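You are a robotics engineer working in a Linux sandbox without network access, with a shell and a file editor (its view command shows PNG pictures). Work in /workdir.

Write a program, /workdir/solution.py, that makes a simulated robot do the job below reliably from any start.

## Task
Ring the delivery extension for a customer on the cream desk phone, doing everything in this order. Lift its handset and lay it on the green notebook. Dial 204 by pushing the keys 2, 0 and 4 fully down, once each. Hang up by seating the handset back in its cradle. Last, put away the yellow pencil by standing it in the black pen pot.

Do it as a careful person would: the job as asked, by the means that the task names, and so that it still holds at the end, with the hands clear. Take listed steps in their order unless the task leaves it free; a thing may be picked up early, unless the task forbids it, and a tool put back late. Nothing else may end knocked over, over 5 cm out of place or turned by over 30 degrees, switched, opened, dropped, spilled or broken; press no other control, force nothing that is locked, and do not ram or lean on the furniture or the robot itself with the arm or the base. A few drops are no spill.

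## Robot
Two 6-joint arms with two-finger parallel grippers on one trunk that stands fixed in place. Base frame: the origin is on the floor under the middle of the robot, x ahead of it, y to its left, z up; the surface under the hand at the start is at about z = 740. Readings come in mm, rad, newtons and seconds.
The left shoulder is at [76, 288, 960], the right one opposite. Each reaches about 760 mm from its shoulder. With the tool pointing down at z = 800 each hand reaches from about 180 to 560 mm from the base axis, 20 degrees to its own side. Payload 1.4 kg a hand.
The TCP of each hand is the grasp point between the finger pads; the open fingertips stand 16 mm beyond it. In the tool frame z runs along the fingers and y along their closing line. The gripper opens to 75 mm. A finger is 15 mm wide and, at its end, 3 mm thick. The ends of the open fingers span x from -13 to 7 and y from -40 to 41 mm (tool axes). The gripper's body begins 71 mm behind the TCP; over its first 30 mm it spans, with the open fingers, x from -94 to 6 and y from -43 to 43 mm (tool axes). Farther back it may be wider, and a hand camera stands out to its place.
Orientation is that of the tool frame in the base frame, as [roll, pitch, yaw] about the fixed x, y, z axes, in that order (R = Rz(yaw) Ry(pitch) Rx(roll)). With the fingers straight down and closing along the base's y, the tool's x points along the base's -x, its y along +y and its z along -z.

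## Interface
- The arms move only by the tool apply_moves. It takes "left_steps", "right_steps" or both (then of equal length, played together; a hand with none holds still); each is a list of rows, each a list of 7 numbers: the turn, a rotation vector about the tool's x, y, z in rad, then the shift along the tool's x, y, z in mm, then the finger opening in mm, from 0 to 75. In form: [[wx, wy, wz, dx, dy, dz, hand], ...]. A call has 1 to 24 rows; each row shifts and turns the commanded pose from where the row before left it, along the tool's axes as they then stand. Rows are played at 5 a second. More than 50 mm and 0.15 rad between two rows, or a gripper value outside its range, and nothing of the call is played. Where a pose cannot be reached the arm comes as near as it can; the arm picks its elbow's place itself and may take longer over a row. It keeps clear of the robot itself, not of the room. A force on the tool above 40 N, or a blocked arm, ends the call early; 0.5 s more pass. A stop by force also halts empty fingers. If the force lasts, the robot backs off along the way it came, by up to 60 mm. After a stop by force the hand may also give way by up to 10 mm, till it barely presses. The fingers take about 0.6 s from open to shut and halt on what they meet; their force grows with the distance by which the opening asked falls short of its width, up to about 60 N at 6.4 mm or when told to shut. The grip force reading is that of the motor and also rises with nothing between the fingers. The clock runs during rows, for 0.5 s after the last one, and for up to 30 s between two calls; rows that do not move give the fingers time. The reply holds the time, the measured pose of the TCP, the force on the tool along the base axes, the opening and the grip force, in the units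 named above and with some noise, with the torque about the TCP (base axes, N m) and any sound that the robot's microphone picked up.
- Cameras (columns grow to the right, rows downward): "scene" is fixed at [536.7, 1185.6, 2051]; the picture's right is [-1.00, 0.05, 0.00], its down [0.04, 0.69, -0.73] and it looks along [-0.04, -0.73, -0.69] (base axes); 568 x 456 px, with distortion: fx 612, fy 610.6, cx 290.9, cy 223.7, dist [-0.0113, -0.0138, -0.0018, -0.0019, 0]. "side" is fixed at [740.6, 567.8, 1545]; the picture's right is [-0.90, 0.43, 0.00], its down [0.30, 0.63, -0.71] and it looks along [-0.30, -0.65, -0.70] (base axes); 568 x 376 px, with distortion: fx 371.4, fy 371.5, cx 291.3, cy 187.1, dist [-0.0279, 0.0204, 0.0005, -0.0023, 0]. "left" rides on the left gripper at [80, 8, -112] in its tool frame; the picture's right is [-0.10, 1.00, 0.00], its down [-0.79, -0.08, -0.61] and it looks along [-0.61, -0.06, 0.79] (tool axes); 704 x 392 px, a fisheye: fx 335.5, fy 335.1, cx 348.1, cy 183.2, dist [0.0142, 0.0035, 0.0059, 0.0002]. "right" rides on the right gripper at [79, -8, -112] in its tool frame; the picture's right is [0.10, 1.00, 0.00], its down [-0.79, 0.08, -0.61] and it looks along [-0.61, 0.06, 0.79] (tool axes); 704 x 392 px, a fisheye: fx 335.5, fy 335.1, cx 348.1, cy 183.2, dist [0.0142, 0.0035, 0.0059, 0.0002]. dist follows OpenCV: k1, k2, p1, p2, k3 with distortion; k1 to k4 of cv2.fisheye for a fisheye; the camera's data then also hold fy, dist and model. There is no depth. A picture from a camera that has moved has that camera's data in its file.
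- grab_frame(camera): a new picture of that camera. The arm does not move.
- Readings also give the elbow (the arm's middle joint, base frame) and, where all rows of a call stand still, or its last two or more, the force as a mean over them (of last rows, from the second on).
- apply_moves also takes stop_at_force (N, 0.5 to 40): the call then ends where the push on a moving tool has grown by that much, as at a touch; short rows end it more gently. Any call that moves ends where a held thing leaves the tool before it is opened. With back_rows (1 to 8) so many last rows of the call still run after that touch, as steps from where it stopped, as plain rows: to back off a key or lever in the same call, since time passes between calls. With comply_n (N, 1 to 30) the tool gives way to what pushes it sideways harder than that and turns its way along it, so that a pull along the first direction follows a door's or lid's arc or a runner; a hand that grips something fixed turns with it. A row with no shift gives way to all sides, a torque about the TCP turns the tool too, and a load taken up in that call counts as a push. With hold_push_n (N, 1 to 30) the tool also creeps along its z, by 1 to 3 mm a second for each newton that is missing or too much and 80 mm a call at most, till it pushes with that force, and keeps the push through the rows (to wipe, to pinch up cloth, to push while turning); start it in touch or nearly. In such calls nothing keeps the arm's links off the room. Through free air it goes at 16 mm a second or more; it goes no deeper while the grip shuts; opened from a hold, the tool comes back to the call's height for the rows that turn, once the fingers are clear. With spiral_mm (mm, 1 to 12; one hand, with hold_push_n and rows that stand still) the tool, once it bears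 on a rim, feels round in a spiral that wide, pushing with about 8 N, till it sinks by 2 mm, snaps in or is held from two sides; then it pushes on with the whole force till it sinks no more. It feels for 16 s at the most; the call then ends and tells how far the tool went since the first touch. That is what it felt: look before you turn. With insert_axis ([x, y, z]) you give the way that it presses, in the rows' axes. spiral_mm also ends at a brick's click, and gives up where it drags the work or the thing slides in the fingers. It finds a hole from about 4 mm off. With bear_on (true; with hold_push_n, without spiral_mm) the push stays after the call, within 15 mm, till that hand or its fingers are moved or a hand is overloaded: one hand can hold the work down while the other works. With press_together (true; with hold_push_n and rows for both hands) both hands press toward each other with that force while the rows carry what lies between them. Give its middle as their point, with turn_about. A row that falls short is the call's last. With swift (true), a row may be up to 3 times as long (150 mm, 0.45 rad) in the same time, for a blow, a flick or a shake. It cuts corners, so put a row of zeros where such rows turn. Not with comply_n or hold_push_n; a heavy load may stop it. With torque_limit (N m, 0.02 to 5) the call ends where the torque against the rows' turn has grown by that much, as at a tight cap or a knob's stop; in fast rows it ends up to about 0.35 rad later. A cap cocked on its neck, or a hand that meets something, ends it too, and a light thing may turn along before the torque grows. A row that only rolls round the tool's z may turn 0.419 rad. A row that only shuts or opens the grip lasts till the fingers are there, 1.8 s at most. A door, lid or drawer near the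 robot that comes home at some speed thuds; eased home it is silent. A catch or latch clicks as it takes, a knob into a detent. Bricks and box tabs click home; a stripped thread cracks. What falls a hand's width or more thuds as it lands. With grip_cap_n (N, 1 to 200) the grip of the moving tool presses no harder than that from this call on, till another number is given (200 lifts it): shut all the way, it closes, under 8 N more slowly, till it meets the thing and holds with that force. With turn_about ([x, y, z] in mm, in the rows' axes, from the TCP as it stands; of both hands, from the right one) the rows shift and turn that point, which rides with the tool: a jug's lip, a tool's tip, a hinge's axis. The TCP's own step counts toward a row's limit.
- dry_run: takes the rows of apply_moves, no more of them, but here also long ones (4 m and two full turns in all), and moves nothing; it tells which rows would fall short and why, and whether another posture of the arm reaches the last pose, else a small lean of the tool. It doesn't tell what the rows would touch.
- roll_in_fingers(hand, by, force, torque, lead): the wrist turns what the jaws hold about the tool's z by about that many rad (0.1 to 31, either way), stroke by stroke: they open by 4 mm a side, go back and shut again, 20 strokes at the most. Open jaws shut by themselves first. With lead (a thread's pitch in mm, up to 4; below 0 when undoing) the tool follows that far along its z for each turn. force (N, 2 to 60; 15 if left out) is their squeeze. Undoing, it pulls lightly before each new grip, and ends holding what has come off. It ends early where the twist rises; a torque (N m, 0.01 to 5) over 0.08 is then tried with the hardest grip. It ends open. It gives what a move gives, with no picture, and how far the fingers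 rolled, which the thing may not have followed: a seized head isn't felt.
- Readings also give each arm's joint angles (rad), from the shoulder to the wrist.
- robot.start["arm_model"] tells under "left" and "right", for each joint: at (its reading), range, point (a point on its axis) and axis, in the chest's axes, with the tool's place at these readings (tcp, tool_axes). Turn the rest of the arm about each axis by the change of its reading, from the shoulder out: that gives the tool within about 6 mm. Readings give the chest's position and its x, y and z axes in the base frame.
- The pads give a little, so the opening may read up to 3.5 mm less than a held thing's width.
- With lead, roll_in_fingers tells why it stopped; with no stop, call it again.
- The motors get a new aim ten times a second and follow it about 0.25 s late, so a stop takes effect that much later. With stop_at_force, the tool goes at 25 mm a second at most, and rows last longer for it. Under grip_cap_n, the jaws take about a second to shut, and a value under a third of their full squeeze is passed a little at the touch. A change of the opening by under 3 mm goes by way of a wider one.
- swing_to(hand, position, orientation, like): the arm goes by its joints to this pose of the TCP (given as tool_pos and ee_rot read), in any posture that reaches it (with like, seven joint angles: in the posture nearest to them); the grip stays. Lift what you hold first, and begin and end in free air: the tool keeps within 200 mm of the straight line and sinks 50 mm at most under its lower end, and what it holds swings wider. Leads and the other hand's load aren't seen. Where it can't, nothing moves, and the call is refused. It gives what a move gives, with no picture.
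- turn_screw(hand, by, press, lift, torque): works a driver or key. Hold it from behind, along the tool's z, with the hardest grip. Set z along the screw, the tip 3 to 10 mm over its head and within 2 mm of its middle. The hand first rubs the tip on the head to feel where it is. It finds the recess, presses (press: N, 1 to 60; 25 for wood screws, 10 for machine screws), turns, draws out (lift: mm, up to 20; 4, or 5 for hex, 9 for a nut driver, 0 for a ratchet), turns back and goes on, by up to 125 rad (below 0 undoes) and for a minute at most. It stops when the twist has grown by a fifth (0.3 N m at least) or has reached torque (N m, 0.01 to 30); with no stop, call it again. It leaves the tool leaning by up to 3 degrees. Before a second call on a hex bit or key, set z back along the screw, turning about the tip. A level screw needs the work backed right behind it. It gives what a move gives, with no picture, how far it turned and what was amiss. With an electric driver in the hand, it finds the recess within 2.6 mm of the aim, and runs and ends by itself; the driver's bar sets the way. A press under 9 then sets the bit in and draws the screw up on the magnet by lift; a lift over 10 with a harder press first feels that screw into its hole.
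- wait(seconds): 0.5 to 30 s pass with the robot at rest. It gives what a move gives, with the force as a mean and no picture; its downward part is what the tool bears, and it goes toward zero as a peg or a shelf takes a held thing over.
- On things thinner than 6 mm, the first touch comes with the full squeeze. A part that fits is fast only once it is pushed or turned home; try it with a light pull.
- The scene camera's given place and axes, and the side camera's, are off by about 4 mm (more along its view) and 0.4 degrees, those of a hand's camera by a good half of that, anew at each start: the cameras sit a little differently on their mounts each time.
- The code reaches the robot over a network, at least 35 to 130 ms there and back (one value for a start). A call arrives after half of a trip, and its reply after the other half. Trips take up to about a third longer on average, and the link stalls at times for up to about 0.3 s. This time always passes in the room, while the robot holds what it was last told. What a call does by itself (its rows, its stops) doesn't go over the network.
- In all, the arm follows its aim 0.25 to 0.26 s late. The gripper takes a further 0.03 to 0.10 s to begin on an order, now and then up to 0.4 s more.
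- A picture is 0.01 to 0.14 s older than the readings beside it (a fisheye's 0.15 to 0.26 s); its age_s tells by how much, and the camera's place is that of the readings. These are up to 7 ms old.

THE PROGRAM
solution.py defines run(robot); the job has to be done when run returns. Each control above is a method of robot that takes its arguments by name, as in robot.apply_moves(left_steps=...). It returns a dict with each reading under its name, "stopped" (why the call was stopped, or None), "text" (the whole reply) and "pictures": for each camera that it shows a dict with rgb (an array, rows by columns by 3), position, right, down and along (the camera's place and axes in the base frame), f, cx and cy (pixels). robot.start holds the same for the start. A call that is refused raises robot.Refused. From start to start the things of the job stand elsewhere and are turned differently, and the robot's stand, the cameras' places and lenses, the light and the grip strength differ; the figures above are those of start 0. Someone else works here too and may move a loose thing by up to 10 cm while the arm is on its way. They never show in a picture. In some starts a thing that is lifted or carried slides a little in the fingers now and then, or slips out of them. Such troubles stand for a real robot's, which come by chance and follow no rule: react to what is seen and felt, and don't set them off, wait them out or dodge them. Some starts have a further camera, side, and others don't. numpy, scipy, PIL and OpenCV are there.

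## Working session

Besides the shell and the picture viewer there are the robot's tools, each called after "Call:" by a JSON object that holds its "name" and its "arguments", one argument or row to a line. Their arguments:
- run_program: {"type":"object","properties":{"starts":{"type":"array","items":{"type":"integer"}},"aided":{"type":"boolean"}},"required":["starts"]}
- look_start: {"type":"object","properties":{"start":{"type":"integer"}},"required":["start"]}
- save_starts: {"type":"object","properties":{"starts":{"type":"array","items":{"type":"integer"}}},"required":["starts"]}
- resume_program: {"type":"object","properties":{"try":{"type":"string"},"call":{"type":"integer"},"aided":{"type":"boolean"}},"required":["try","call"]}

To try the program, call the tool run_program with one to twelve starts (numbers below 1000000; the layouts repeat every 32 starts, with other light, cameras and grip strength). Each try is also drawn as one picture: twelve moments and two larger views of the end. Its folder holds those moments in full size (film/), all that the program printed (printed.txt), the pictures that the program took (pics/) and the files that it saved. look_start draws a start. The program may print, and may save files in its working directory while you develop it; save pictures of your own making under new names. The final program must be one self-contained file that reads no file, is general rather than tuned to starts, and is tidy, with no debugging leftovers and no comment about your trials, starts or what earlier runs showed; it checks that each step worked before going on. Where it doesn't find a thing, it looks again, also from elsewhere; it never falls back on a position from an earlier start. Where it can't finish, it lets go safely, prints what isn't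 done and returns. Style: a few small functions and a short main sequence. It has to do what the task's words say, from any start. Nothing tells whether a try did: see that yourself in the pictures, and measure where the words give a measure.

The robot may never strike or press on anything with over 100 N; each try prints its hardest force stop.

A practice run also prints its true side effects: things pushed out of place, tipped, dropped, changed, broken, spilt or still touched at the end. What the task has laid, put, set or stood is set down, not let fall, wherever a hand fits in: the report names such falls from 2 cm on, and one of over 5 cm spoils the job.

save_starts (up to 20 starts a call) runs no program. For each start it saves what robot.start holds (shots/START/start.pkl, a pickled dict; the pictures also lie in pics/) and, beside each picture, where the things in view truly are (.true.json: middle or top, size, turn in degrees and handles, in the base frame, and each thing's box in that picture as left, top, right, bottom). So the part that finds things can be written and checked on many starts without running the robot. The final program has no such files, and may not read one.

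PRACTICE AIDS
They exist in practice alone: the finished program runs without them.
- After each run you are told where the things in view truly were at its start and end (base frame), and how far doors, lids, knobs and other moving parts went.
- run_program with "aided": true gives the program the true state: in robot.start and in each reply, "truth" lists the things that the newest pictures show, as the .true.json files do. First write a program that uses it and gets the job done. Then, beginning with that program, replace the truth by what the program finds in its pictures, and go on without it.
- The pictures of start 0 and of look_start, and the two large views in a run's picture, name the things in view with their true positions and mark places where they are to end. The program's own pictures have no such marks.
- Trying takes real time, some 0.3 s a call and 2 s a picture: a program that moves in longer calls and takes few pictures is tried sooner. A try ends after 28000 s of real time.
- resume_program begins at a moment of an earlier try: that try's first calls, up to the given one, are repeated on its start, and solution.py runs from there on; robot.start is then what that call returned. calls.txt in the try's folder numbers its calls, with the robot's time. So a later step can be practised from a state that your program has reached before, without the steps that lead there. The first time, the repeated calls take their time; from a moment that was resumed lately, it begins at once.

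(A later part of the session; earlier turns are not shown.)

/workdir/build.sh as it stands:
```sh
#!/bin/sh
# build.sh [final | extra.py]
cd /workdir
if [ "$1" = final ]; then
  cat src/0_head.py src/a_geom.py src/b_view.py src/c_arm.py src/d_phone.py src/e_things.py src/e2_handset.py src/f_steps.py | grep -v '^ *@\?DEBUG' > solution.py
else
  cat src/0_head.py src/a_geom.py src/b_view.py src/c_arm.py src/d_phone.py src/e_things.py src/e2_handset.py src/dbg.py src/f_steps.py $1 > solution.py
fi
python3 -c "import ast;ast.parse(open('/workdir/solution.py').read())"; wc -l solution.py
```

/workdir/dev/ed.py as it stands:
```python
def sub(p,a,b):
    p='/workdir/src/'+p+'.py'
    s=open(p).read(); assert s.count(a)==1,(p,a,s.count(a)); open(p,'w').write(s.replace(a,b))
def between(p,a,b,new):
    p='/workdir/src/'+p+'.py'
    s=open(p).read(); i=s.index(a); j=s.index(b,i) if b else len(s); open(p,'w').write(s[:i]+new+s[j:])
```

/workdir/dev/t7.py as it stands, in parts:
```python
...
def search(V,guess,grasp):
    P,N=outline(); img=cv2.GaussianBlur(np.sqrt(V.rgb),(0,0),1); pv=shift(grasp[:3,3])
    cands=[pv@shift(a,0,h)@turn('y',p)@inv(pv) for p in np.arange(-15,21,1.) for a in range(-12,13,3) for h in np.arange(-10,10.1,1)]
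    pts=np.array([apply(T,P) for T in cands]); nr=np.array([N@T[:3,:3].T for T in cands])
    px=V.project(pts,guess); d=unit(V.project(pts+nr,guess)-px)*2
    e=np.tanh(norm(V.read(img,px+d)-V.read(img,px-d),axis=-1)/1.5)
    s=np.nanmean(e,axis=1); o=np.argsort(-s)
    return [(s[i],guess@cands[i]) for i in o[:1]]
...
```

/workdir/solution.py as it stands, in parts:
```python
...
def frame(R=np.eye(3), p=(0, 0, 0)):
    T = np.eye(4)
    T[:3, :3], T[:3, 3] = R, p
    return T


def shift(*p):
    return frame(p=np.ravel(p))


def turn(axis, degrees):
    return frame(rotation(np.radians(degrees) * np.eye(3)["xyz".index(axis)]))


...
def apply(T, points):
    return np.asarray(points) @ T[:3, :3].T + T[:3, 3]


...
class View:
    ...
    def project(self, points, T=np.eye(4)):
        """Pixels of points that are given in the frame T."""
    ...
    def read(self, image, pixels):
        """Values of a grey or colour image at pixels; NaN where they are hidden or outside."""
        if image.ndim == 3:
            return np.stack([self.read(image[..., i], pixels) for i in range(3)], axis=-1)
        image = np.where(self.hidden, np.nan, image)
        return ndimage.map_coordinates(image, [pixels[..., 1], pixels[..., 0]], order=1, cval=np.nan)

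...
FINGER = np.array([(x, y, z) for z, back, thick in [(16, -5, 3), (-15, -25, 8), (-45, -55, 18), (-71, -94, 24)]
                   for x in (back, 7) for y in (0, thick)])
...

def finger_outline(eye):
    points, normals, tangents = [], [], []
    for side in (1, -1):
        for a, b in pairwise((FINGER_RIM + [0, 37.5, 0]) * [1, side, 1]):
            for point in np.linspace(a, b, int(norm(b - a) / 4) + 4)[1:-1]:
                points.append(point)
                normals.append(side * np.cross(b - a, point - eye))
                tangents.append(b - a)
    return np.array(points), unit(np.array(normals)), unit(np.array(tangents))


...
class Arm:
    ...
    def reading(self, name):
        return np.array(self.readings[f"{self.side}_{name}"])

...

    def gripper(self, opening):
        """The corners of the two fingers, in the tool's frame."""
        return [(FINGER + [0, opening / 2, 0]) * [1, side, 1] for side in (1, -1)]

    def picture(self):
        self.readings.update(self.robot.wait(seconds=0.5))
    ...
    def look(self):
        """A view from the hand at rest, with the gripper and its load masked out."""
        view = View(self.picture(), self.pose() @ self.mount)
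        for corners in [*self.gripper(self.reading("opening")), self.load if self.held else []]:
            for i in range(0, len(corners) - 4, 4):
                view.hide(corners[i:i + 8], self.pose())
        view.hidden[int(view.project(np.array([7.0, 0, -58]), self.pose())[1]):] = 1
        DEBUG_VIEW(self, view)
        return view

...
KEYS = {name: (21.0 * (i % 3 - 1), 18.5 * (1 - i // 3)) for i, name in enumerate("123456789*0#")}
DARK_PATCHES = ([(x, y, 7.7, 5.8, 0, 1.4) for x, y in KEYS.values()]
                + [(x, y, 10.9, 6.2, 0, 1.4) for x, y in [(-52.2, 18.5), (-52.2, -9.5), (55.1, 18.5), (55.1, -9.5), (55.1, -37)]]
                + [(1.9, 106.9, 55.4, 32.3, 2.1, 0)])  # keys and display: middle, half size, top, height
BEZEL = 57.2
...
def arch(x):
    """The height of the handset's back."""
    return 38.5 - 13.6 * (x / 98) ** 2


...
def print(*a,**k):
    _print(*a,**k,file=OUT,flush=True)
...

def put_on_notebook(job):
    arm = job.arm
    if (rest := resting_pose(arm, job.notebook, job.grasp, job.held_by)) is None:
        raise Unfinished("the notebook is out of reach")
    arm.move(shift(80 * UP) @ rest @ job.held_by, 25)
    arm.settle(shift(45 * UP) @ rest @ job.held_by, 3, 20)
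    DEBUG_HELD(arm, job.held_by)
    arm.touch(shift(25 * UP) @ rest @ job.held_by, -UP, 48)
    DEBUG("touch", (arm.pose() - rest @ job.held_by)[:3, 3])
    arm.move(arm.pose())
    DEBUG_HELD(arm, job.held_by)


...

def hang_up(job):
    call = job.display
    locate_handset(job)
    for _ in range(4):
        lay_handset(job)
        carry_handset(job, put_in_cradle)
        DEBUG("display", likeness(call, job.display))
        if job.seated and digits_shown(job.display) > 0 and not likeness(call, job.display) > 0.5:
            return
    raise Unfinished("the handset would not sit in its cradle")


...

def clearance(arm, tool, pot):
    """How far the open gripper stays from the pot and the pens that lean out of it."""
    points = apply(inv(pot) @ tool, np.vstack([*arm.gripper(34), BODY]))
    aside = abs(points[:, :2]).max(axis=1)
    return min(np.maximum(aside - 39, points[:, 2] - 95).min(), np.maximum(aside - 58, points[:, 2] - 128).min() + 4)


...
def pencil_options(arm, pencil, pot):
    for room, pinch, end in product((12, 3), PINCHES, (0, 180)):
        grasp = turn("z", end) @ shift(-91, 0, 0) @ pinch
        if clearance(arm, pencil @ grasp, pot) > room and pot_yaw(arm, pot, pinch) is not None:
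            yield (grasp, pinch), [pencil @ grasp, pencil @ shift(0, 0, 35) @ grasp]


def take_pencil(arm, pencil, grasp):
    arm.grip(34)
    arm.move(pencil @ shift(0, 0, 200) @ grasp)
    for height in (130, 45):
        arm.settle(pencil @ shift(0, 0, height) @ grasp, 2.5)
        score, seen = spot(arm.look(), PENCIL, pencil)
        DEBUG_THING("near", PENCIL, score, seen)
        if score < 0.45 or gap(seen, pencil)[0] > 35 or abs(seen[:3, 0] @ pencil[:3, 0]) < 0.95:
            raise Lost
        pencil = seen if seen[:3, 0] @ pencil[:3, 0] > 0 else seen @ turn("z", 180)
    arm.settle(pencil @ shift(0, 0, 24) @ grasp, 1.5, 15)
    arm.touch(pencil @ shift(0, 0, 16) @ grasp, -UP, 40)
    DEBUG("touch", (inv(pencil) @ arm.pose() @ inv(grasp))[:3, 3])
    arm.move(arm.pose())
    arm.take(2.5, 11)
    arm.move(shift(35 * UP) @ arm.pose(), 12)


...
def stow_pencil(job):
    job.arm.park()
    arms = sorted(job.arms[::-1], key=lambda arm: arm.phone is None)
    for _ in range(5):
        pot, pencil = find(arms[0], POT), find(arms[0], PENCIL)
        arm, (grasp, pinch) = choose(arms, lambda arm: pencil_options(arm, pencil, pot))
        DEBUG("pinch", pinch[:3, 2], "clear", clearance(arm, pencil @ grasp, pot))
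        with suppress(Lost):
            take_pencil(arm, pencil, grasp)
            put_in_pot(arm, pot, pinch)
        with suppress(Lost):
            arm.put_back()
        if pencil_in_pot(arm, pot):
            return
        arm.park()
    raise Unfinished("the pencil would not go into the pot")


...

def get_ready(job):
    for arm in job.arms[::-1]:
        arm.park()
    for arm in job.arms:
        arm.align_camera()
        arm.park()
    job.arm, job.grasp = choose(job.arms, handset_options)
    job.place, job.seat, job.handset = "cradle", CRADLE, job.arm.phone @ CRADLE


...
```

Call:
{"name": "run_program", "arguments": {
  "starts": [128],
  "aided": true
}}

```text
start 128: the program ran to its end; ended at 224 s after 207 calls; force stops 0; side effects: none; picture: runs/023_start128/film.png
truly, at the start (base frame, mm): coaching phone handset middle [681.0, 89.0, 856.0], turned -90.0 degrees; notebook middle [371.0, 176.0, 746.0], turned 111.0 degrees; coaching phone two key middle [676.0, -14.0, 823.0], slid to 0.0 (shut 0.0, open 2.0); coaching phone zero key middle [641.0, -14.0, 780.0], slid to 0.0 (shut 0.0, open 2.0); coaching phone four key middle [665.0, 7.0, 809.0], slid to 0.0 (shut 0.0, open 2.0); coaching phone cradle top [696.0, 89.0, 844.0], turned -90.0 degrees; pencil middle [350.0, -91.0, 743.0], turned 180.0 degrees; pen pot middle [400.0, -248.0, 787.0], turned 180.0 degrees; ballpoint middle [412.0, -226.0, 805.0], turned -90.0 degrees; ballpoint middle [412.0, -270.0, 805.0], turned -90.0 degrees; mug middle [590.0, -170.0, 787.0], turned 20.0 degrees; sponge middle [560.0, -310.0, 756.0]
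truly, at the end (base frame, mm): coaching phone handset middle [365.0, 177.0, 772.0], turned -84.0 degrees; notebook middle [371.0, 176.0, 746.0], turned 111.0 degrees; coaching phone two key middle [677.0, -14.0, 823.0], slid to 0.0 (shut 0.0, open 2.0); coaching phone zero key middle [641.0, -14.0, 780.0], slid to 0.0 (shut 0.0, open 2.0); coaching phone four key middle [665.0, 7.0, 809.0], slid to 0.0 (shut 0.0, open 2.0); coaching phone cradle top [696.0, 89.0, 844.0], turned -90.0 degrees; pencil middle [350.0, -91.0, 743.0], turned 180.0 degrees; pen pot middle [400.0, -248.0, 787.0], turned 180.0 degrees; ballpoint middle [412.0, -270.0, 805.0], turned -90.0 degrees; ballpoint middle [412.0, -226.0, 805.0], turned -90.0 degrees; sponge middle [560.0, -310.0, 756.0]; mug middle [590.0, -170.0, 787.0], turned 20.0 degrees
truly, parts that move: coaching phone two key slides from 0 (shut) to 2 (open) mm: 0 at the start, 0 to 1.5 on the way, 0 at the end; coaching phone zero key slides from 0 (shut) to 2 (open) mm: 0 at the start, 0 to 1.5 on the way, 0 at the end; coaching phone four key slides from 0 (shut) to 2 (open) mm: 0 at the start, 0 to 1.5 on the way, 0 at the end; coaching phone redial key slides from 0 (shut) to 2 (open) mm: 0 at the start, 0 to 0 on the way, 0 at the end; coaching phone star key slides from 0 (shut) to 2 (open) mm: 0 at the start, 0 to 0 on the way, 0 at the end; coaching phone seven key slides from 0 (shut) to 2 (open) mm: 0 at the start, 0 to 0 on the way, 0 at the end; coaching phone mail key slides from 0 (shut) to 2 (open) mm: 0 at the start, 0 to 0 on the way, 0 at the end; coaching phone eight key slides from 0 (shut) to 2 (open) mm: 0 at the start, 0 to 0 on the way, 0 at the end
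```

```bash
cd /workdir; ./build.sh final; python3 -m pyflakes solution.py 2>&1 | head; grep -n -i "debug\|truth\|pickle\|open(" solution.py; awk 'length>125{print FILENAME": "FNR": "length}' solution.py; python3 - <<'E'
import ast,sys
src=open('/workdir/solution.py').read(); t=ast.parse(src)
names=[n.id for n in ast.walk(t) if isinstance(n,ast.Name) and isinstance(n.ctx,ast.Load)]+[n.attr for n in ast.walk(t) if isinstance(n,ast.Attribute) and isinstance(n.ctx,ast.Load)]
for n in ast.walk(t):
    if isinstance(n,(ast.FunctionDef,ast.ClassDef)) and n.name not in names: print('unused def',n.name)
    if isinstance(n,ast.FunctionDef):
        st={x.id for x in ast.walk(n) if isinstance(x,ast.Name) and isinstance(x.ctx,ast.Store)}|{a.arg for a in n.args.args}
        ld={x.id for x in ast.walk(n) if isinstance(x,ast.Name) and isinstance(x.ctx,ast.Load)}
        if st-ld-{'_'}: print(n.name,'unused',st-ld)
        if n.end_lineno-n.lineno>22: print('long',n.name,n.end_lineno-n.lineno)
for n in t.body:
    if isinstance(n,ast.Assign):
        for x in n.targets:
            if isinstance(x,ast.Name) and x.id not in names: print('unused const',x.id)
    if isinstance(n,(ast.Import,ast.ImportFrom)):
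        for a in n.names:
            if (a.asname or a.name) not in names: print('unused import',a.name)
E
grep -n "#" solution.py | grep -v "^[0-9]*:# ----" | cut -c1-170
```

```text
1145 solution.py
python3.13: No module named pyflakes
solution.py: 436: 129
solution.py: 459: 131
solution.py: 683: 127
solution.py: 709: 130
solution.py: 710: 139
solution.py: 727: 137
unused def run
unused def __init__
unused def __init__
long move 23
gripper unused {'self'}
168:SLACK = np.array([2.5, 10, 6.5, 4, 3.5, 4]) / 1000  # rad by which friction lets each joint trail its aim
173:                       (7.5, 7, -13), (7.5, 9.8, -19.8), (7.5, 15.2, -32.8)])  # as its camera sees it
175:                 *product((30, 60, 100), (-28, 0, 28), (-95, -135))])  # with the camera
299:            last = self.lead if self.pressing else np.clip(self.lead, -SLACK, SLACK)  # what lies beyond it is sag
431:# Its frame sits on top of the 5 key: x to the right, y up the face, z out of it.
434:KEYS = {name: (21.0 * (i % 3 - 1), 18.5 * (1 - i // 3)) for i, name in enumerate("123456789*0#")}
437:                + [(1.9, 106.9, 55.4, 32.3, 2.1, 0)])  # keys and display: middle, half size, top, height
570:# A thing's frame sits on the desk under its middle, with x along its length.
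667:# Its frame sits under its middle, level with what it rests on, with x toward the earpiece.
754:# A grasp is the tool's pose in the handset's frame.
802:        return False  # a fallen handset may hide the keys
1007:# It is taken near one end; `pinch` is the tool's pose in a frame at the other end, with x along the pencil.
```

```bash
cd /workdir; python3 - <<'E'
import re,glob,numpy as np
rows=[]
for f in sorted(glob.glob('runs/0*/debug.txt')):
    for l in open(f):
        m=re.search(r'held (\S+) est \[\s*(\S+)\s+(\S+)\s+(\S+?)\s*\] (\S+) (\S+) pencil \(\[(\S+), (\S+), (\S+)\], (\S+), (\S+)\)',l)
        if m:
            v=[float(x) for x in m.groups()]
            if v[5]>=85: rows.append((f.split('/')[1],np.round(np.array(v[1:4])-v[6:9]).tolist(),v[5],v[10]))
print(len(rows)); 
for r in rows:
    if np.linalg.norm(r[1])>7 or r[3]<176: print(r)
E
grep -l "left the tool" runs/0*/debug.txt | tr '\n' ' '; grep -n "" solution.py | sed -n '436p;459p;683p;709,710p;727p'
```

```text
53
('010_start15', [2.0, 0.0, -7.0], 90.0, 180.0)
('010_start15', [2.0, 0.0, -8.0], 90.0, 180.0)
('010_start26', [2.0, -2.0, 7.0], 90.0, 179.0)
('010_start8', [5.0, 4.0, -4.0], 90.0, 179.0)
('011_start15', [3.0, 1.0, -7.0], 90.0, 179.0)
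('015_start104', [2.0, 1.0, -10.0], 90.0, 178.0)
('016_start108', [2.0, 0.0, -7.0], 90.0, 179.0)
('021_start129', [2.0, 0.0, -8.0], 90.0, 179.0)
runs/018_start158/debug.txt runs/020_start129/debug.txt 436:                + [(x, y, 10.9, 6.2, 0, 1.4) for x, y in [(-52.2, 18.5), (-52.2, -9.5), (55.1, 18.5), (55.1, -9.5), (55.1, -37)]]
459:        shade -= (0.7 if height else 0.3) * np.clip((a - abs(x - cx)) / 3 + 0.5, 0, 1) * np.clip((b - abs(y - cy)) / 3 + 0.5, 0, 1)
683:            pairs.append([(x, side * 21.8, arch(x)), (x, side * 23.8, 7) if abs(x) > 58 else (x, side * 21.8, arch(x) - 10.7)])
709:    holds = [pivot @ turn("y", tip) @ shift(0, 0, sunk) @ inv(pivot) @ grasp for tip in range(-20, 16) for sunk in range(-10, 13)]
710:    pixels, beyond = (view.project([apply(inv(hold), points) for hold in holds], tool) for points in (rim[:, :3], rim[:, :3] + rim[:, 3:]))
727:        outer, inner, core = (view.read(image, view.project(places[:, None] + apply(T, points + out * normals))) for out in (4, -4, -12))
```

```bash
cd /workdir; python3 - <<'E'
import sys; sys.path.insert(0,'dev')
from ed import *
sub('d_phone','''DARK_PATCHES = ([(x, y, 7.7, 5.8, 0, 1.4) for x, y in KEYS.values()]
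                + [(x, y, 10.9, 6.2, 0, 1.4) for x, y in [(-52.2, 18.5), (-52.2, -9.5), (55.1, 18.5), (55.1, -9.5), (55.1, -37)]]
''','''SIDE_KEYS = [(-52.2, 18.5), (-52.2, -9.5), (55.1, 18.5), (55.1, -9.5), (55.1, -37)]
DARK_PATCHES = ([(x, y, 7.7, 5.8, 0, 1.4) for x, y in KEYS.values()]
                + [(x, y, 10.9, 6.2, 0, 1.4) for x, y in SIDE_KEYS]
''')
sub('d_phone','''        shade -= (0.7 if height else 0.3) * np.clip((a - abs(x - cx)) / 3 + 0.5, 0, 1) * np.clip((b - abs(y - cy)) / 3 + 0.5, 0, 1)
''','''        inside = np.clip((a - abs(x - cx)) / 3 + 0.5, 0, 1) * np.clip((b - abs(y - cy)) / 3 + 0.5, 0, 1)
        shade -= (0.7 if height else 0.3) * inside
''')
sub('e2_handset','''            pairs.append([(x, side * 21.8, arch(x)), (x, side * 23.8, 7) if abs(x) > 58 else (x, side * 21.8, arch(x) - 10.7)])
''','''            lower = (x, side * 23.8, 7) if abs(x) > 58 else (x, side * 21.8, arch(x) - 10.7)
            pairs.append([(x, side * 21.8, arch(x)), lower])
''')
sub('e2_handset','''    holds = [pivot @ turn("y", tip) @ shift(0, 0, sunk) @ inv(pivot) @ grasp for tip in range(-20, 16) for sunk in range(-10, 13)]
    pixels, beyond = (view.project([apply(inv(hold), points) for hold in holds], tool) for points in (rim[:, :3], rim[:, :3] + rim[:, 3:]))
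''','''    holds = [pivot @ turn("y", tip) @ shift(0, 0, sunk) @ inv(pivot) @ grasp
             for tip, sunk in product(range(-20, 16), range(-10, 13))]
    pixels, beyond = (view.project([apply(inv(hold), points) for hold in holds], tool)
                      for points in (rim[:, :3], rim[:, :3] + rim[:, 3:]))
''')
sub('e2_handset','''        outer, inner, core = (view.read(image, view.project(places[:, None] + apply(T, points + out * normals))) for out in (4, -4, -12))
''','''        outer, inner, core = (view.read(image, view.project(places[:, None] + apply(T, points + out * normals)))
                              for out in (4, -4, -12))
''')
sub('c_arm','''    def gripper(self, opening):
        """The corners of the two fingers, in the tool's frame."""
        return [(FINGER + [0, opening / 2, 0]) * [1, side, 1] for side in (1, -1)]

''','')
sub('c_arm','''def finger_outline(eye):''','''def finger_corners(opening):
    """The corners of the two fingers, in the tool's frame."""
    return [(FINGER + [0, opening / 2, 0]) * [1, side, 1] for side in (1, -1)]


def finger_outline(eye):''')
sub('c_arm','self.gripper(self.reading("opening"))','finger_corners(self.reading("opening"))')
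sub('f_steps','arm.gripper(34)','finger_corners(34)')
sub('f_steps','def clearance(arm, tool, pot):','def clearance(tool, pot):')
sub('f_steps','if clearance(arm, pencil @ grasp, pot) > room','if clearance(pencil @ grasp, pot) > room')
sub('f_steps','"clear", clearance(arm, pencil @ grasp, pot))','"clear", clearance(pencil @ grasp, pot))')
sub('f_steps','''def put_on_notebook(job):
    arm = job.arm
''','''def put_on_notebook(job):
    """Lowers the handset until the notebook bears it."""
    arm = job.arm
''')
sub('f_steps','''def hang_up(job):
''','''def hang_up(job):
    """Seats the handset, until it lies at its stop and the display no longer shows the call."""
''')
sub('f_steps','''def take_pencil(arm, pencil, grasp):
''','''def take_pencil(arm, pencil, grasp):
    """Comes down over the pencil, seeing it anew, feels for the desk and pinches it."""
''')
sub('f_steps','''def get_ready(job):
''','''def get_ready(job):
    """Aligns the hands' cameras, finds the phone, and picks the arm and the grasp for the handset."""
''')
E
./build.sh final; awk 'length>125{print FILENAME": "FNR": "length}' solution.py; python3 -c "
import importlib.util as u; s=u.spec_from_file_location('s','/workdir/solution.py'); m=u.module_from_spec(s); s.loader.exec_module(m); print('ok')"; grep -c DEBUG solution.py; awk 'BEGIN{b=0} /^$/{b++; if(b>2) print "blank run at",NR; next} {b=0}' solution.py; sed -n 1,22p solution.py; tail -45 solution.py; ./build.sh
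```

```text
1156 solution.py
ok
0
"""Ring extension 204 on the desk phone, hang up, and put the pencil in its pot.

Lengths are in mm and angles in degrees; a pose is a 4 x 4 matrix in the base frame.
"""
from collections import namedtuple
from contextlib import suppress
from itertools import pairwise, product
from types import SimpleNamespace

import cv2
import numpy as np
from numpy.linalg import inv, norm
from scipy import ndimage
from scipy.optimize import least_squares
from scipy.spatial.transform import Rotation

DESK = 740.0
DESK_FRONT = 240


# ---------------------------------------------------------------- geometry



# ---------------------------------------------------------------- the job

def get_ready(job):
    """Aligns the hands' cameras, finds the phone, and picks the arm and the grasp for the handset."""
    for arm in job.arms[::-1]:
        arm.park()
    for arm in job.arms:
        arm.align_camera()
        arm.park()
    job.arm, job.grasp = choose(job.arms, handset_options)
    job.place, job.seat, job.handset = "cradle", CRADLE, job.arm.phone @ CRADLE


def ring(job):
    """Dials; after a wrong digit it hangs up and begins again."""
    for _ in range(2):
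        if dial(job):
            return
        hang_up(job)
        lay_handset(job)
    if not dial(job):
        hang_up(job)
        raise Unfinished("the call did not go through")


STEPS = [("get ready", get_ready), ("lay the handset on the notebook", lay_handset), (f"dial {NUMBER}", ring),
         ("hang up", hang_up), ("stand the pencil in the pot", stow_pencil)]


def run(robot):
    readings = dict(robot.start)
    job = SimpleNamespace(arms=[Arm(robot, side, readings) for side in ("left", "right")], display=None)
    for i, (_, step) in enumerate(STEPS):
        try:
            step(job)
        except (Unfinished, robot.Refused) as reason:
            print(f"Not done: {', '.join(name for name, _ in STEPS[i:])} ({reason}).")
            break
    for arm in job.arms:
        with suppress(Lost, robot.Refused):
            if arm.held:
                arm.put_back()
            arm.park()
1265 solution.py
```

Call:
{"name": "run_program", "arguments": {
  "starts": [236,237,238,239,240,241,242,243,244,245]
}}

```text
start 236: the program ran to its end; ended at 350 s after 326 calls; force stops 0; side effects: none; picture: runs/024_start236/film.png
truly, at the start (base frame, mm): coaching phone handset middle [731.0, 89.0, 856.0], turned -90.0 degrees; notebook middle [442.0, 162.0, 746.0], turned -93.0 degrees; coaching phone two key middle [726.0, -14.0, 823.0], slid to 0.0 (shut 0.0, open 2.0); coaching phone zero key middle [691.0, -14.0, 780.0], slid to 0.0 (shut 0.0, open 2.0); coaching phone four key middle [715.0, 7.0, 809.0], slid to 0.0 (shut 0.0, open 2.0); coaching phone cradle top [746.0, 89.0, 844.0], turned -90.0 degrees; pencil middle [400.0, -91.0, 743.0], turned 180.0 degrees; pen pot middle [475.0, -216.0, 787.0], turned 90.0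 degrees; ballpoint middle [453.0, -228.0, 805.0], turned 180.0 degrees; ballpoint middle [497.0, -229.0, 805.0], turned 180.0 degrees
truly, at the end (base frame, mm): coaching phone handset middle [732.0, 91.0, 856.0], turned -90.0 degrees; notebook middle [442.0, 162.0, 746.0], turned -93.0 degrees; coaching phone two key middle [727.0, -14.0, 823.0], slid to 0.0 (shut 0.0, open 2.0); coaching phone zero key middle [691.0, -14.0, 780.0], slid to 0.0 (shut 0.0, open 2.0); coaching phone four key middle [715.0, 7.0, 809.0], slid to 0.0 (shut 0.0, open 2.0); coaching phone cradle top [747.0, 89.0, 844.0], turned -90.0 degrees; pencil middle [496.0, -218.0, 818.0], turned 91.0 degrees; pen pot middle [477.0, -216.0, 787.0], turned 90.0 degrees; ballpoint middle [455.0, -228.0, 805.0], turned 180.0 degrees; ballpoint middle [506.0, -224.0, 803.0], turned 175.0 degrees
truly, parts that move: coaching phone two key slides from 0 (shut) to 2 (open) mm: 0 at the start, 0 to 1.5 on the way, 0 at the end; coaching phone zero key slides from 0 (shut) to 2 (open) mm: 0 at the start, 0 to 1.5 on the way, 0 at the end; coaching phone four key slides from 0 (shut) to 2 (open) mm: 0 at the start, 0 to 1.5 on the way, 0 at the end; coaching phone redial key slides from 0 (shut) to 2 (open) mm: 0 at the start, 0 to 0 on the way, 0 at the end; coaching phone star key slides from 0 (shut) to 2 (open) mm: 0 at the start, 0 to 0 on the way, 0 at the end; coaching phone seven key slides from 0 (shut) to 2 (open) mm: 0 at the start, 0 to 0 on the way, 0 at the end; coaching phone mail key slides from 0 (shut) to 2 (open) mm: 0 at the start, 0 to 0 on the way, 0 at the end; coaching phone eight key slides from 0 (shut) to 2 (open) mm: 0 at the start, 0 to 0 on the way, 0 at the end

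start 237: the program ran to its end; ended at 358 s after 327 calls; force stops 0; side effects: none; picture: runs/024_start237/film.png
truly, at the start (base frame, mm): coaching phone handset middle [681.0, 89.0, 856.0], turned -90.0 degrees; notebook middle [410.0, 156.0, 746.0], turned -76.0 degrees; coaching phone two key middle [676.0, -14.0, 823.0], slid to 0.0 (shut 0.0, open 2.0); coaching phone zero key middle [641.0, -14.0, 780.0], slid to 0.0 (shut 0.0, open 2.0); coaching phone four key middle [665.0, 7.0, 809.0], slid to 0.0 (shut 0.0, open 2.0); coaching phone cradle top [696.0, 89.0, 844.0], turned -90.0 degrees; pencil middle [350.0, -91.0, 743.0], turned 180.0 degrees; pen pot middle [434.0, -252.0, 787.0], turned 109.0 degrees; ballpoint middle [417.0, -271.0, 805.0], turned -161.0 degrees; ballpoint middle [459.0, -257.0, 805.0], turned -161.0 degrees; mug middle [590.0, -170.0, 787.0], turned 20.0 degrees
truly, at the end (base frame, mm): coaching phone handset middle [681.0, 87.0, 856.0], turned -90.0 degrees; notebook middle [410.0, 156.0, 746.0], turned -76.0 degrees; coaching phone two key middle [677.0, -14.0, 823.0], slid to 0.0 (shut 0.0, open 2.0); coaching phone zero key middle [641.0, -14.0, 780.0], slid to 0.0 (shut 0.0, open 2.0); coaching phone four key middle [665.0, 7.0, 809.0], slid to 0.0 (shut 0.0, open 2.0); coaching phone cradle top [696.0, 89.0, 844.0], turned -90.0 degrees; pencil middle [459.0, -254.0, 818.0], turned 108.0 degrees; pen pot middle [438.0, -251.0, 787.0], turned 110.0 degrees; ballpoint middle [421.0, -270.0, 805.0], turned -160.0 degrees; ballpoint middle [471.0, -248.0, 803.0], turned -168.0 degrees; sponge middle [560.0, -310.0, 756.0]
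truly, parts that move: coaching phone two key slides from 0 (shut) to 2 (open) mm: 0 at the start, 0 to 1.5 on the way, 0 at the end; coaching phone zero key slides from 0 (shut) to 2 (open) mm: 0 at the start, 0 to 1.5 on the way, 0 at the end; coaching phone four key slides from 0 (shut) to 2 (open) mm: 0 at the start, 0 to 1.5 on the way, 0 at the end; coaching phone redial key slides from 0 (shut) to 2 (open) mm: 0 at the start, 0 to 0 on the way, 0 at the end; coaching phone star key slides from 0 (shut) to 2 (open) mm: 0 at the start, 0 to 0 on the way, 0 at the end; coaching phone seven key slides from 0 (shut) to 2 (open) mm: 0 at the start, 0 to 0 on the way, 0 at the end; coaching phone mail key slides from 0 (shut) to 2 (open) mm: 0 at the start, 0 to 0 on the way, 0 at the end; coaching phone eight key slides from 0 (shut) to 2 (open) mm: 0 at the start, 0 to 0 on the way, 0 at the end

start 238: the program ran to its end; ended at 466 s after 434 calls; force stops 0; side effects: none; picture: runs/024_start238/film.png
truly, at the start (base frame, mm): coaching phone handset middle [731.0, 89.0, 856.0], turned -90.0 degrees; notebook middle [440.0, 145.0, 746.0], turned -30.0 degrees; coaching phone two key middle [726.0, -14.0, 823.0], slid to 0.0 (shut 0.0, open 2.0); coaching phone zero key middle [691.0, -14.0, 780.0], slid to 0.0 (shut 0.0, open 2.0); coaching phone four key middle [715.0, 7.0, 809.0], slid to 0.0 (shut 0.0, open 2.0); coaching phone cradle top [746.0, 89.0, 844.0], turned -90.0 degrees; pencil middle [400.0, -91.0, 743.0], turned -180.0 degrees; pen pot middle [489.0, -277.0, 787.0], turned 4.0 degrees; ballpoint middle [478.0, -300.0, 805.0], turned 94.0 degrees; ballpoint middle [475.0, -256.0, 805.0], turned 94.0 degrees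; sponge middle [610.0, -310.0, 756.0]; mug middle [640.0, -170.0, 787.0], turned 20.0 degrees; ticket card middle [620.0, -480.0, 740.0], turned -87.0 degrees; coaching phone speaker key middle [691.0, -69.0, 780.0], slid to 0.0 (shut 0.0, open 2.0); ink pad middle [764.0, -320.0, 748.0], turned -90.0 degrees; coaching phone mute key middle [708.0, -69.0, 801.0], slid to 0.0 (shut 0.0, open 2.0)
truly, at the end (base frame, mm): coaching phone handset middle [731.0, 93.0, 856.0], turned -90.0 degrees; notebook middle [440.0, 145.0, 746.0], turned -30.0 degrees; coaching phone two key middle [727.0, -14.0, 823.0], slid to 0.0 (shut 0.0, open 2.0); coaching phone zero key middle [691.0, -14.0, 780.0], slid to 0.0 (shut 0.0, open 2.0); coaching phone four key middle [715.0, 7.0, 809.0], slid to 0.0 (shut 0.0, open 2.0); coaching phone cradle top [746.0, 89.0, 844.0], turned -90.0 degrees; pencil middle [509.0, -281.0, 818.0], turned 93.0 degrees; pen pot middle [489.0, -277.0, 787.0], turned 4.0 degrees; ballpoint middle [478.0, -300.0, 805.0], turned 94.0 degrees; ballpoint middle [476.0, -256.0, 805.0], turned 94.0 degrees
truly, parts that move: coaching phone two key slides from 0 (shut) to 2 (open) mm: 0 at the start, 0 to 1.5 on the way, 0 at the end; coaching phone zero key slides from 0 (shut) to 2 (open) mm: 0 at the start, 0 to 1.5 on the way, 0 at the end; coaching phone four key slides from 0 (shut) to 2 (open) mm: 0 at the start, 0 to 1.5 on the way, 0 at the end; coaching phone speaker key slides from 0 (shut) to 2 (open) mm: 0 at the start, 0 to 0 on the way, 0 at the end; coaching phone mute key slides from 0 (shut) to 2 (open) mm: 0 at the start, 0 to 0 on the way, 0 at the end; coaching phone hold key slides from 0 (shut) to 2 (open) mm: 0 at the start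, 0 to 0 on the way, 0 at the end; coaching phone redial key slides from 0 (shut) to 2 (open) mm: 0 at the start, 0 to 0 on the way, 0 at the end; coaching phone star key slides from 0 (shut) to 2 (open) mm: 0 at the start, 0 to 0 on the way, 0 at the end

start 239: the program ran to its end; ended at 330 s after 308 calls; force stops 0; side effects: none; picture: runs/024_start239/film.png
truly, at the start (base frame, mm): coaching phone handset middle [731.0, -11.0, 856.0], turned -90.0 degrees; notebook middle [398.0, 103.0, 746.0], turned 94.0 degrees; coaching phone two key middle [726.0, -114.0, 823.0], slid to 0.0 (shut 0.0, open 2.0); coaching phone zero key middle [691.0, -114.0, 780.0], slid to 0.0 (shut 0.0, open 2.0); coaching phone four key middle [715.0, -93.0, 809.0], slid to 0.0 (shut 0.0, open 2.0); coaching phone cradle top [746.0, -11.0, 844.0], turned -90.0 degrees; pencil middle [400.0, -191.0, 743.0], turned 180.0 degrees; pen pot middle [475.0, -366.0, 787.0], turned 31.0 degrees; ballpoint middle [453.0, -354.0, 805.0], turned 121.0 degrees; ballpoint middle [476.0, -391.0, 805.0], turned 121.0 degrees; mug middle [640.0, -270.0, 787.0], turned 20.0 degrees
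truly, at the end (base frame, mm): coaching phone handset middle [731.0, -8.0, 856.0], turned -90.0 degrees; notebook middle [398.0, 103.0, 746.0], turned 94.0 degrees; coaching phone two key middle [726.0, -114.0, 823.0], slid to 0.0 (shut 0.0, open 2.0); coaching phone zero key middle [691.0, -114.0, 780.0], slid to 0.0 (shut 0.0, open 2.0); coaching phone four key middle [715.0, -93.0, 809.0], slid to 0.0 (shut 0.0, open 2.0); coaching phone cradle top [746.0, -11.0, 844.0], turned -90.0 degrees; pencil middle [496.0, -364.0, 818.0], turned 67.0 degrees; pen pot middle [475.0, -366.0, 787.0], turned 31.0 degrees; ballpoint middle [454.0, -354.0, 805.0], turned 121.0 degrees; ballpoint middle [476.0, -392.0, 805.0], turned 121.0 degrees
truly, parts that move: coaching phone two key slides from 0 (shut) to 2 (open) mm: 0 at the start, 0 to 1.5 on the way, 0 at the end; coaching phone zero key slides from 0 (shut) to 2 (open) mm: 0 at the start, 0 to 1.5 on the way, 0 at the end; coaching phone four key slides from 0 (shut) to 2 (open) mm: 0 at the start, 0 to 1.5 on the way, 0 at the end; coaching phone hash key slides from 0 (shut) to 2 (open) mm: 0 at the start, 0 to 0 on the way, 0 at the end; coaching phone speaker key slides from 0 (shut) to 2 (open) mm: 0 at the start, 0 to 0 on the way, 0 at the end; coaching phone star key slides from 0 (shut) to 2 (open) mm: 0 at the start, 0 to 0 on the way, 0 at the end; coaching phone nine key slides from 0 (shut) to 2 (open) mm: 0 at the start, 0 to 0 on the way, 0 at the end; coaching phone eight key slides from 0 (shut) to 2 (open) mm: 0 at the start, 0 to 0 on the way, 0 at the end

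start 240: the program ran to its end; ended at 323 s after 306 calls; force stops 0; side effects: none; picture: runs/024_start240/film.png
truly, at the start (base frame, mm): coaching phone handset middle [681.0, 39.0, 856.0], turned -90.0 degrees; notebook middle [420.0, 137.0, 746.0], turned -120.0 degrees; coaching phone two key middle [676.0, -64.0, 823.0], slid to 0.0 (shut 0.0, open 2.0); coaching phone zero key middle [641.0, -64.0, 780.0], slid to 0.0 (shut 0.0, open 2.0); coaching phone four key middle [665.0, -43.0, 809.0], slid to 0.0 (shut 0.0, open 2.0); coaching phone cradle top [696.0, 39.0, 844.0], turned -90.0 degrees; pencil middle [350.0, -141.0, 743.0], turned -180.0 degrees; pen pot middle [455.0, -236.0, 787.0], turned 105.0 degrees; ballpoint middle [437.0, -254.0, 805.0], turned -165.0 degrees; ballpoint middle [479.0, -242.0, 805.0], turned -165.0 degrees; mug middle [590.0, -220.0, 787.0], turned 20.0 degrees
truly, at the end (base frame, mm): coaching phone handset middle [681.0, 39.0, 856.0], turned -90.0 degrees; notebook middle [420.0, 137.0, 746.0], turned -120.0 degrees; coaching phone two key middle [676.0, -64.0, 823.0], slid to 0.0 (shut 0.0, open 2.0); coaching phone zero key middle [641.0, -64.0, 780.0], slid to 0.0 (shut 0.0, open 2.0); coaching phone four key middle [665.0, -43.0, 809.0], slid to 0.0 (shut 0.0, open 2.0); coaching phone cradle top [696.0, 39.0, 844.0], turned -90.0 degrees; pencil middle [477.0, -240.0, 818.0], turned 105.0 degrees; pen pot middle [456.0, -236.0, 787.0], turned 105.0 degrees; ballpoint middle [438.0, -253.0, 805.0], turned -165.0 degrees; ballpoint middle [489.0, -235.0, 803.0], turned -173.0 degrees; sponge middle [560.0, -360.0, 756.0]; mug middle [590.0, -220.0, 787.0], turned 20.0 degrees
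truly, parts that move: coaching phone two key slides from 0 (shut) to 2 (open) mm: 0 at the start, 0 to 1.5 on the way, 0 at the end; coaching phone zero key slides from 0 (shut) to 2 (open) mm: 0 at the start, 0 to 1.5 on the way, 0 at the end; coaching phone four key slides from 0 (shut) to 2 (open) mm: 0 at the start, 0 to 1.5 on the way, 0 at the end; coaching phone redial key slides from 0 (shut) to 2 (open) mm: 0 at the start, 0 to 0 on the way, 0 at the end; coaching phone star key slides from 0 (shut) to 2 (open) mm: 0 at the start, 0 to 0 on the way, 0 at the end; coaching phone mail key slides from 0 (shut) to 2 (open) mm: 0 at the start, 0 to 0 on the way, 0 at the end; coaching phone seven key slides from 0 (shut) to 2 (open) mm: 0 at the start, 0 to 0 on the way, 0 at the end; coaching phone one key slides from 0 (shut) to 2 (open) mm: 0 at the start, 0 to 0 on the way, 0 at the end

start 241: the program ran to its end; ended at 334 s after 306 calls; force stops 0; side effects: none; picture: runs/024_start241/film.png
truly, at the start (base frame, mm): coaching phone handset middle [681.0, -11.0, 856.0], turned -90.0 degrees; notebook middle [474.0, -28.0, 746.0], turned -162.0 degrees; coaching phone two key middle [676.0, -114.0, 823.0], slid to 0.0 (shut 0.0, open 2.0); coaching phone zero key middle [641.0, -114.0, 780.0], slid to 0.0 (shut 0.0, open 2.0); coaching phone four key middle [665.0, -93.0, 809.0], slid to 0.0 (shut 0.0, open 2.0); coaching phone cradle top [696.0, -11.0, 844.0], turned -90.0 degrees; pencil middle [350.0, -191.0, 743.0], turned -180.0 degrees; pen pot middle [422.0, -272.0, 787.0], turned -57.0 degrees; ballpoint middle [397.0, -274.0, 805.0], turned 33.0 degrees; ballpoint middle [434.0, -250.0, 805.0], turned 33.0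 degrees; mug middle [590.0, -270.0, 787.0], turned 20.0 degrees
truly, at the end (base frame, mm): coaching phone handset middle [681.0, -8.0, 856.0], turned -90.0 degrees; notebook middle [474.0, -28.0, 746.0], turned -162.0 degrees; coaching phone two key middle [676.0, -114.0, 823.0], slid to 0.0 (shut 0.0, open 2.0); coaching phone zero key middle [641.0, -114.0, 780.0], slid to 0.0 (shut 0.0, open 2.0); coaching phone four key middle [665.0, -93.0, 809.0], slid to 0.0 (shut 0.0, open 2.0); coaching phone cradle top [696.0, -11.0, 844.0], turned -90.0 degrees; pencil middle [442.0, -268.0, 818.0], turned 126.0 degrees; pen pot middle [422.0, -272.0, 787.0], turned -57.0 degrees; ballpoint middle [397.0, -279.0, 803.0], turned 32.0 degrees; ballpoint middle [434.0, -250.0, 805.0], turned 33.0 degrees; mug middle [590.0, -270.0, 787.0], turned 20.0 degrees; sponge middle [560.0, -410.0, 756.0]
truly, parts that move: coaching phone two key slides from 0 (shut) to 2 (open) mm: 0 at the start, 0 to 1.4 on the way, 0 at the end; coaching phone zero key slides from 0 (shut) to 2 (open) mm: 0 at the start, 0 to 1.5 on the way, 0 at the end; coaching phone four key slides from 0 (shut) to 2 (open) mm: 0 at the start, 0 to 1.5 on the way, 0 at the end; coaching phone redial key slides from 0 (shut) to 2 (open) mm: 0 at the start, 0 to 0 on the way, 0 at the end; coaching phone mail key slides from 0 (shut) to 2 (open) mm: 0 at the start, 0 to 0 on the way, 0 at the end; coaching phone star key slides from 0 (shut) to 2 (open) mm: 0 at the start, 0 to 0 on the way, 0 at the end; coaching phone seven key slides from 0 (shut) to 2 (open) mm: 0 at the start, 0 to 0 on the way, 0 at the end; coaching phone one key slides from 0 (shut) to 2 (open) mm: 0 at the start, 0 to 0 on the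 way, 0 at the end

start 242: the program ran to its end; ended at 704 s after 649 calls; force stops 0; side effects: none; picture: runs/024_start242/film.png
truly, at the start (base frame, mm): coaching phone handset middle [681.0, 139.0, 856.0], turned -90.0 degrees; notebook middle [362.0, 312.0, 746.0], turned -56.0 degrees; coaching phone two key middle [676.0, 36.0, 823.0], slid to 0.0 (shut 0.0, open 2.0); coaching phone zero key middle [641.0, 36.0, 780.0], slid to 0.0 (shut 0.0, open 2.0); coaching phone four key middle [665.0, 57.0, 809.0], slid to 0.0 (shut 0.0, open 2.0); coaching phone cradle top [696.0, 139.0, 844.0], turned -90.0 degrees; pencil middle [350.0, -41.0, 743.0], turned -180.0 degrees; pen pot middle [398.0, -224.0, 787.0], turned -70.0 degrees; ballpoint middle [373.0, -220.0, 805.0], turned 20.0 degrees; ballpoint middle [415.0, -205.0, 805.0], turned 20.0 degrees; sponge middle [560.0, -260.0, 756.0]; ticket card middle [570.0, -430.0, 740.0], turned -87.0 degrees; mug middle [590.0, -120.0, 787.0], turned 20.0 degrees; ink pad middle [714.0, -270.0, 748.0], turned -90.0 degrees; extension card middle [560.0, -590.0, 740.0], turned -94.0 degrees; pencil middle [715.0, -445.0, 743.0], turned 178.0 degrees
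truly, at the end (base frame, mm): coaching phone handset middle [681.0, 138.0, 856.0], turned -90.0 degrees; notebook middle [362.0, 312.0, 746.0], turned -56.0 degrees; coaching phone two key middle [677.0, 36.0, 823.0], slid to 0.0 (shut 0.0, open 2.0); coaching phone zero key middle [641.0, 36.0, 780.0], slid to 0.0 (shut 0.0, open 2.0); coaching phone four key middle [665.0, 57.0, 809.0], slid to 0.0 (shut 0.0, open 2.0); coaching phone cradle top [696.0, 139.0, 844.0], turned -90.0 degrees; pencil middle [423.0, -224.0, 818.0], turned 111.0 degrees; pen pot middle [402.0, -223.0, 787.0], turned -69.0 degrees; ballpoint middle [375.0, -225.0, 803.0], turned 20.0 degrees; ballpoint middle [418.0, -204.0, 805.0], turned 23.0 degrees; sponge middle [560.0, -260.0, 756.0]
truly, parts that move: coaching phone two key slides from 0 (shut) to 2 (open) mm: 0 at the start, 0 to 1.5 on the way, 0 at the end; coaching phone zero key slides from 0 (shut) to 2 (open) mm: 0 at the start, 0 to 1.5 on the way, 0 at the end; coaching phone four key slides from 0 (shut) to 2 (open) mm: 0 at the start, 0 to 1.5 on the way, 0 at the end; coaching phone redial key slides from 0 (shut) to 2 (open) mm: 0 at the start, 0 to 0 on the way, 0 at the end; coaching phone star key slides from 0 (shut) to 2 (open) mm: 0 at the start, 0 to 0 on the way, 0 at the end; coaching phone seven key slides from 0 (shut) to 2 (open) mm: 0 at the start, 0 to 0 on the way, 0 at the end; coaching phone mail key slides from 0 (shut) to 2 (open) mm: 0 at the start, 0 to 0 on the way, 0 at the end; coaching phone eight key slides from 0 (shut) to 2 (open) mm: 0 at the start, 0 to 0 on the way, 0 at the end

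start 243: the program ran to its end; ended at 333 s after 310 calls; force stops 0; side effects: none; picture: runs/024_start243/film.png
truly, at the start (base frame, mm): coaching phone handset middle [731.0, 39.0, 856.0], turned -90.0 degrees; notebook middle [435.0, 177.0, 746.0], turned -156.0 degrees; coaching phone two key middle [726.0, -64.0, 823.0], slid to 0.0 (shut 0.0, open 2.0); coaching phone zero key middle [691.0, -64.0, 780.0], slid to 0.0 (shut 0.0, open 2.0); coaching phone four key middle [715.0, -43.0, 809.0], slid to 0.0 (shut 0.0, open 2.0); coaching phone cradle top [746.0, 39.0, 844.0], turned -90.0 degrees; pencil middle [400.0, -141.0, 743.0], turned 180.0 degrees; pen pot middle [454.0, -305.0, 787.0], turned 75.0 degrees; ballpoint middle [429.0, -311.0, 805.0], turned 165.0 degrees; ballpoint middle [472.0, -323.0, 805.0], turned 165.0 degrees; mug middle [640.0, -220.0, 787.0], turned 20.0 degrees
truly, at the end (base frame, mm): coaching phone handset middle [732.0, 43.0, 856.0], turned -90.0 degrees; notebook middle [435.0, 177.0, 746.0], turned -156.0 degrees; coaching phone two key middle [727.0, -64.0, 823.0], slid to 0.0 (shut 0.0, open 2.0); coaching phone zero key middle [691.0, -63.0, 780.0], slid to 0.0 (shut 0.0, open 2.0); coaching phone four key middle [715.0, -43.0, 809.0], slid to 0.0 (shut 0.0, open 2.0); coaching phone cradle top [747.0, 39.0, 844.0], turned -90.0 degrees; pencil middle [476.0, -315.0, 818.0], turned 128.0 degrees; pen pot middle [458.0, -306.0, 787.0], turned 75.0 degrees; ballpoint middle [434.0, -312.0, 805.0], turned 165.0 degrees; ballpoint middle [485.0, -322.0, 803.0], turned 159.0 degrees
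truly, parts that move: coaching phone two key slides from 0 (shut) to 2 (open) mm: 0 at the start, 0 to 1.5 on the way, 0 at the end; coaching phone zero key slides from 0 (shut) to 2 (open) mm: 0 at the start, 0 to 1.5 on the way, 0 at the end; coaching phone four key slides from 0 (shut) to 2 (open) mm: 0 at the start, 0 to 1.5 on the way, 0 at the end; coaching phone redial key slides from 0 (shut) to 2 (open) mm: 0 at the start, 0 to 0 on the way, 0 at the end; coaching phone star key slides from 0 (shut) to 2 (open) mm: 0 at the start, 0 to 0 on the way, 0 at the end; coaching phone mail key slides from 0 (shut) to 2 (open) mm: 0 at the start, 0 to 0 on the way, 0 at the end; coaching phone seven key slides from 0 (shut) to 2 (open) mm: 0 at the start, 0 to 0 on the way, 0 at the end; coaching phone speaker key slides from 0 (shut) to 2 (open) mm: 0 at the start, 0 to 0 on the way, 0 at the end

start 244: the program ran to its end; ended at 324 s after 301 calls; force stops 0; side effects: none; picture: runs/024_start244/film.png
truly, at the start (base frame, mm): coaching phone handset middle [681.0, -11.0, 856.0], turned -90.0 degrees; notebook middle [342.0, 117.0, 746.0], turned 88.0 degrees; coaching phone two key middle [676.0, -114.0, 823.0], slid to 0.0 (shut 0.0, open 2.0); coaching phone zero key middle [641.0, -114.0, 780.0], slid to 0.0 (shut 0.0, open 2.0); coaching phone four key middle [665.0, -93.0, 809.0], slid to 0.0 (shut 0.0, open 2.0); coaching phone cradle top [696.0, -11.0, 844.0], turned -90.0 degrees; pencil middle [350.0, -191.0, 743.0], turned 180.0 degrees; pen pot middle [409.0, -359.0, 787.0], turned -38.0 degrees; ballpoint middle [413.0, -334.0, 805.0], turned 52.0 degrees; ballpoint middle [386.0, -369.0, 805.0], turned 52.0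 degrees; mug middle [590.0, -270.0, 787.0], turned 20.0 degrees; coaching phone speaker key middle [641.0, -169.0, 780.0], slid to 0.0 (shut 0.0, open 2.0); coaching phone hash key middle [641.0, -135.0, 780.0], slid to 0.0 (shut 0.0, open 2.0); coaching phone mute key middle [658.0, -169.0, 801.0], slid to 0.0 (shut 0.0, open 2.0); coaching phone nine key middle [653.0, -135.0, 795.0], slid to 0.0 (shut 0.0, open 2.0); coaching phone eight key middle [653.0, -114.0, 795.0], slid to 0.0 (shut 0.0, open 2.0)
truly, at the end (base frame, mm): coaching phone handset middle [681.0, -13.0, 856.0], turned -90.0 degrees; notebook middle [342.0, 117.0, 746.0], turned 88.0 degrees; coaching phone two key middle [676.0, -114.0, 823.0], slid to 0.0 (shut 0.0, open 2.0); coaching phone zero key middle [641.0, -114.0, 780.0], slid to 0.0 (shut 0.0, open 2.0); coaching phone four key middle [665.0, -93.0, 809.0], slid to 0.0 (shut 0.0, open 2.0); coaching phone cradle top [696.0, -11.0, 844.0], turned -90.0 degrees; pencil middle [424.0, -374.0, 818.0], turned 76.0 degrees; pen pot middle [411.0, -361.0, 787.0], turned -38.0 degrees; ballpoint middle [388.0, -371.0, 805.0], turned 52.0 degrees; ballpoint middle [414.0, -336.0, 805.0], turned 52.0 degrees; mug middle [590.0, -270.0, 787.0], turned 20.0 degrees; sponge middle [560.0, -410.0, 756.0]
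truly, parts that move: coaching phone two key slides from 0 (shut) to 2 (open) mm: 0 at the start, 0 to 1.5 on the way, 0 at the end; coaching phone zero key slides from 0 (shut) to 2 (open) mm: 0 at the start, 0 to 1.5 on the way, 0 at the end; coaching phone four key slides from 0 (shut) to 2 (open) mm: 0 at the start, 0 to 1.5 on the way, 0 at the end; coaching phone speaker key slides from 0 (shut) to 2 (open) mm: 0 at the start, 0 to 0 on the way, 0 at the end; coaching phone hash key slides from 0 (shut) to 2 (open) mm: 0 at the start, 0 to 0 on the way, 0 at the end; coaching phone mute key slides from 0 (shut) to 2 (open) mm: 0 at the start, 0 to 0 on the way, 0 at the end; coaching phone nine key slides from 0 (shut) to 2 (open) mm: 0 at the start, 0 to 0 on the way, 0 at the end; coaching phone eight key slides from 0 (shut) to 2 (open) mm: 0 at the start, 0 to 0 on the way, 0 at the end

start 245: the program ran to its end; ended at 353 s after 319 calls; force stops 0; side effects: none; picture: runs/024_start245/film.png
truly, at the start (base frame, mm): coaching phone handset middle [681.0, 89.0, 856.0], turned -90.0 degrees; notebook middle [395.0, 262.0, 746.0], turned -129.0 degrees; coaching phone two key middle [676.0, -14.0, 823.0], slid to 0.0 (shut 0.0, open 2.0); coaching phone zero key middle [641.0, -14.0, 780.0], slid to 0.0 (shut 0.0, open 2.0); coaching phone four key middle [665.0, 7.0, 809.0], slid to 0.0 (shut 0.0, open 2.0); coaching phone cradle top [696.0, 89.0, 844.0], turned -90.0 degrees; pencil middle [350.0, -91.0, 743.0], turned 180.0 degrees; pen pot middle [434.0, -232.0, 787.0], turned 72.0 degrees; ballpoint middle [409.0, -237.0, 805.0], turned 162.0 degrees; ballpoint middle [451.0, -251.0, 805.0], turned 162.0 degrees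; mug middle [590.0, -170.0, 787.0], turned 20.0 degrees
truly, at the end (base frame, mm): coaching phone handset middle [681.0, 92.0, 856.0], turned -90.0 degrees; notebook middle [395.0, 262.0, 746.0], turned -129.0 degrees; coaching phone two key middle [676.0, -14.0, 823.0], slid to 0.0 (shut 0.0, open 2.0); coaching phone zero key middle [641.0, -14.0, 780.0], slid to 0.0 (shut 0.0, open 2.0); coaching phone four key middle [665.0, 7.0, 809.0], slid to 0.0 (shut 0.0, open 2.0); coaching phone cradle top [696.0, 89.0, 844.0], turned -90.0 degrees; pencil middle [453.0, -243.0, 818.0], turned 72.0 degrees; pen pot middle [436.0, -233.0, 787.0], turned 72.0 degrees; ballpoint middle [412.0, -238.0, 805.0], turned 162.0 degrees; ballpoint middle [463.0, -250.0, 803.0], turned 156.0 degrees; sponge middle [560.0, -310.0, 756.0]; mug middle [590.0, -170.0, 787.0], turned 20.0 degrees
truly, parts that move: coaching phone two key slides from 0 (shut) to 2 (open) mm: 0 at the start, 0 to 1.5 on the way, 0 at the end; coaching phone zero key slides from 0 (shut) to 2 (open) mm: 0 at the start, 0 to 1.5 on the way, 0 at the end; coaching phone four key slides from 0 (shut) to 2 (open) mm: 0 at the start, 0 to 1.5 on the way, 0 at the end; coaching phone redial key slides from 0 (shut) to 2 (open) mm: 0 at the start, 0 to 0 on the way, 0 at the end; coaching phone star key slides from 0 (shut) to 2 (open) mm: 0 at the start, 0 to 0 on the way, 0 at the end; coaching phone seven key slides from 0 (shut) to 2 (open) mm: 0 at the start, 0 to 0 on the way, 0 at the end; coaching phone mail key slides from 0 (shut) to 2 (open) mm: 0 at the start, 0 to 0 on the way, 0 at the end; coaching phone eight key slides from 0 (shut) to 2 (open) mm: 0 at the start, 0 to 0 on the way, 0 at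 the end
```

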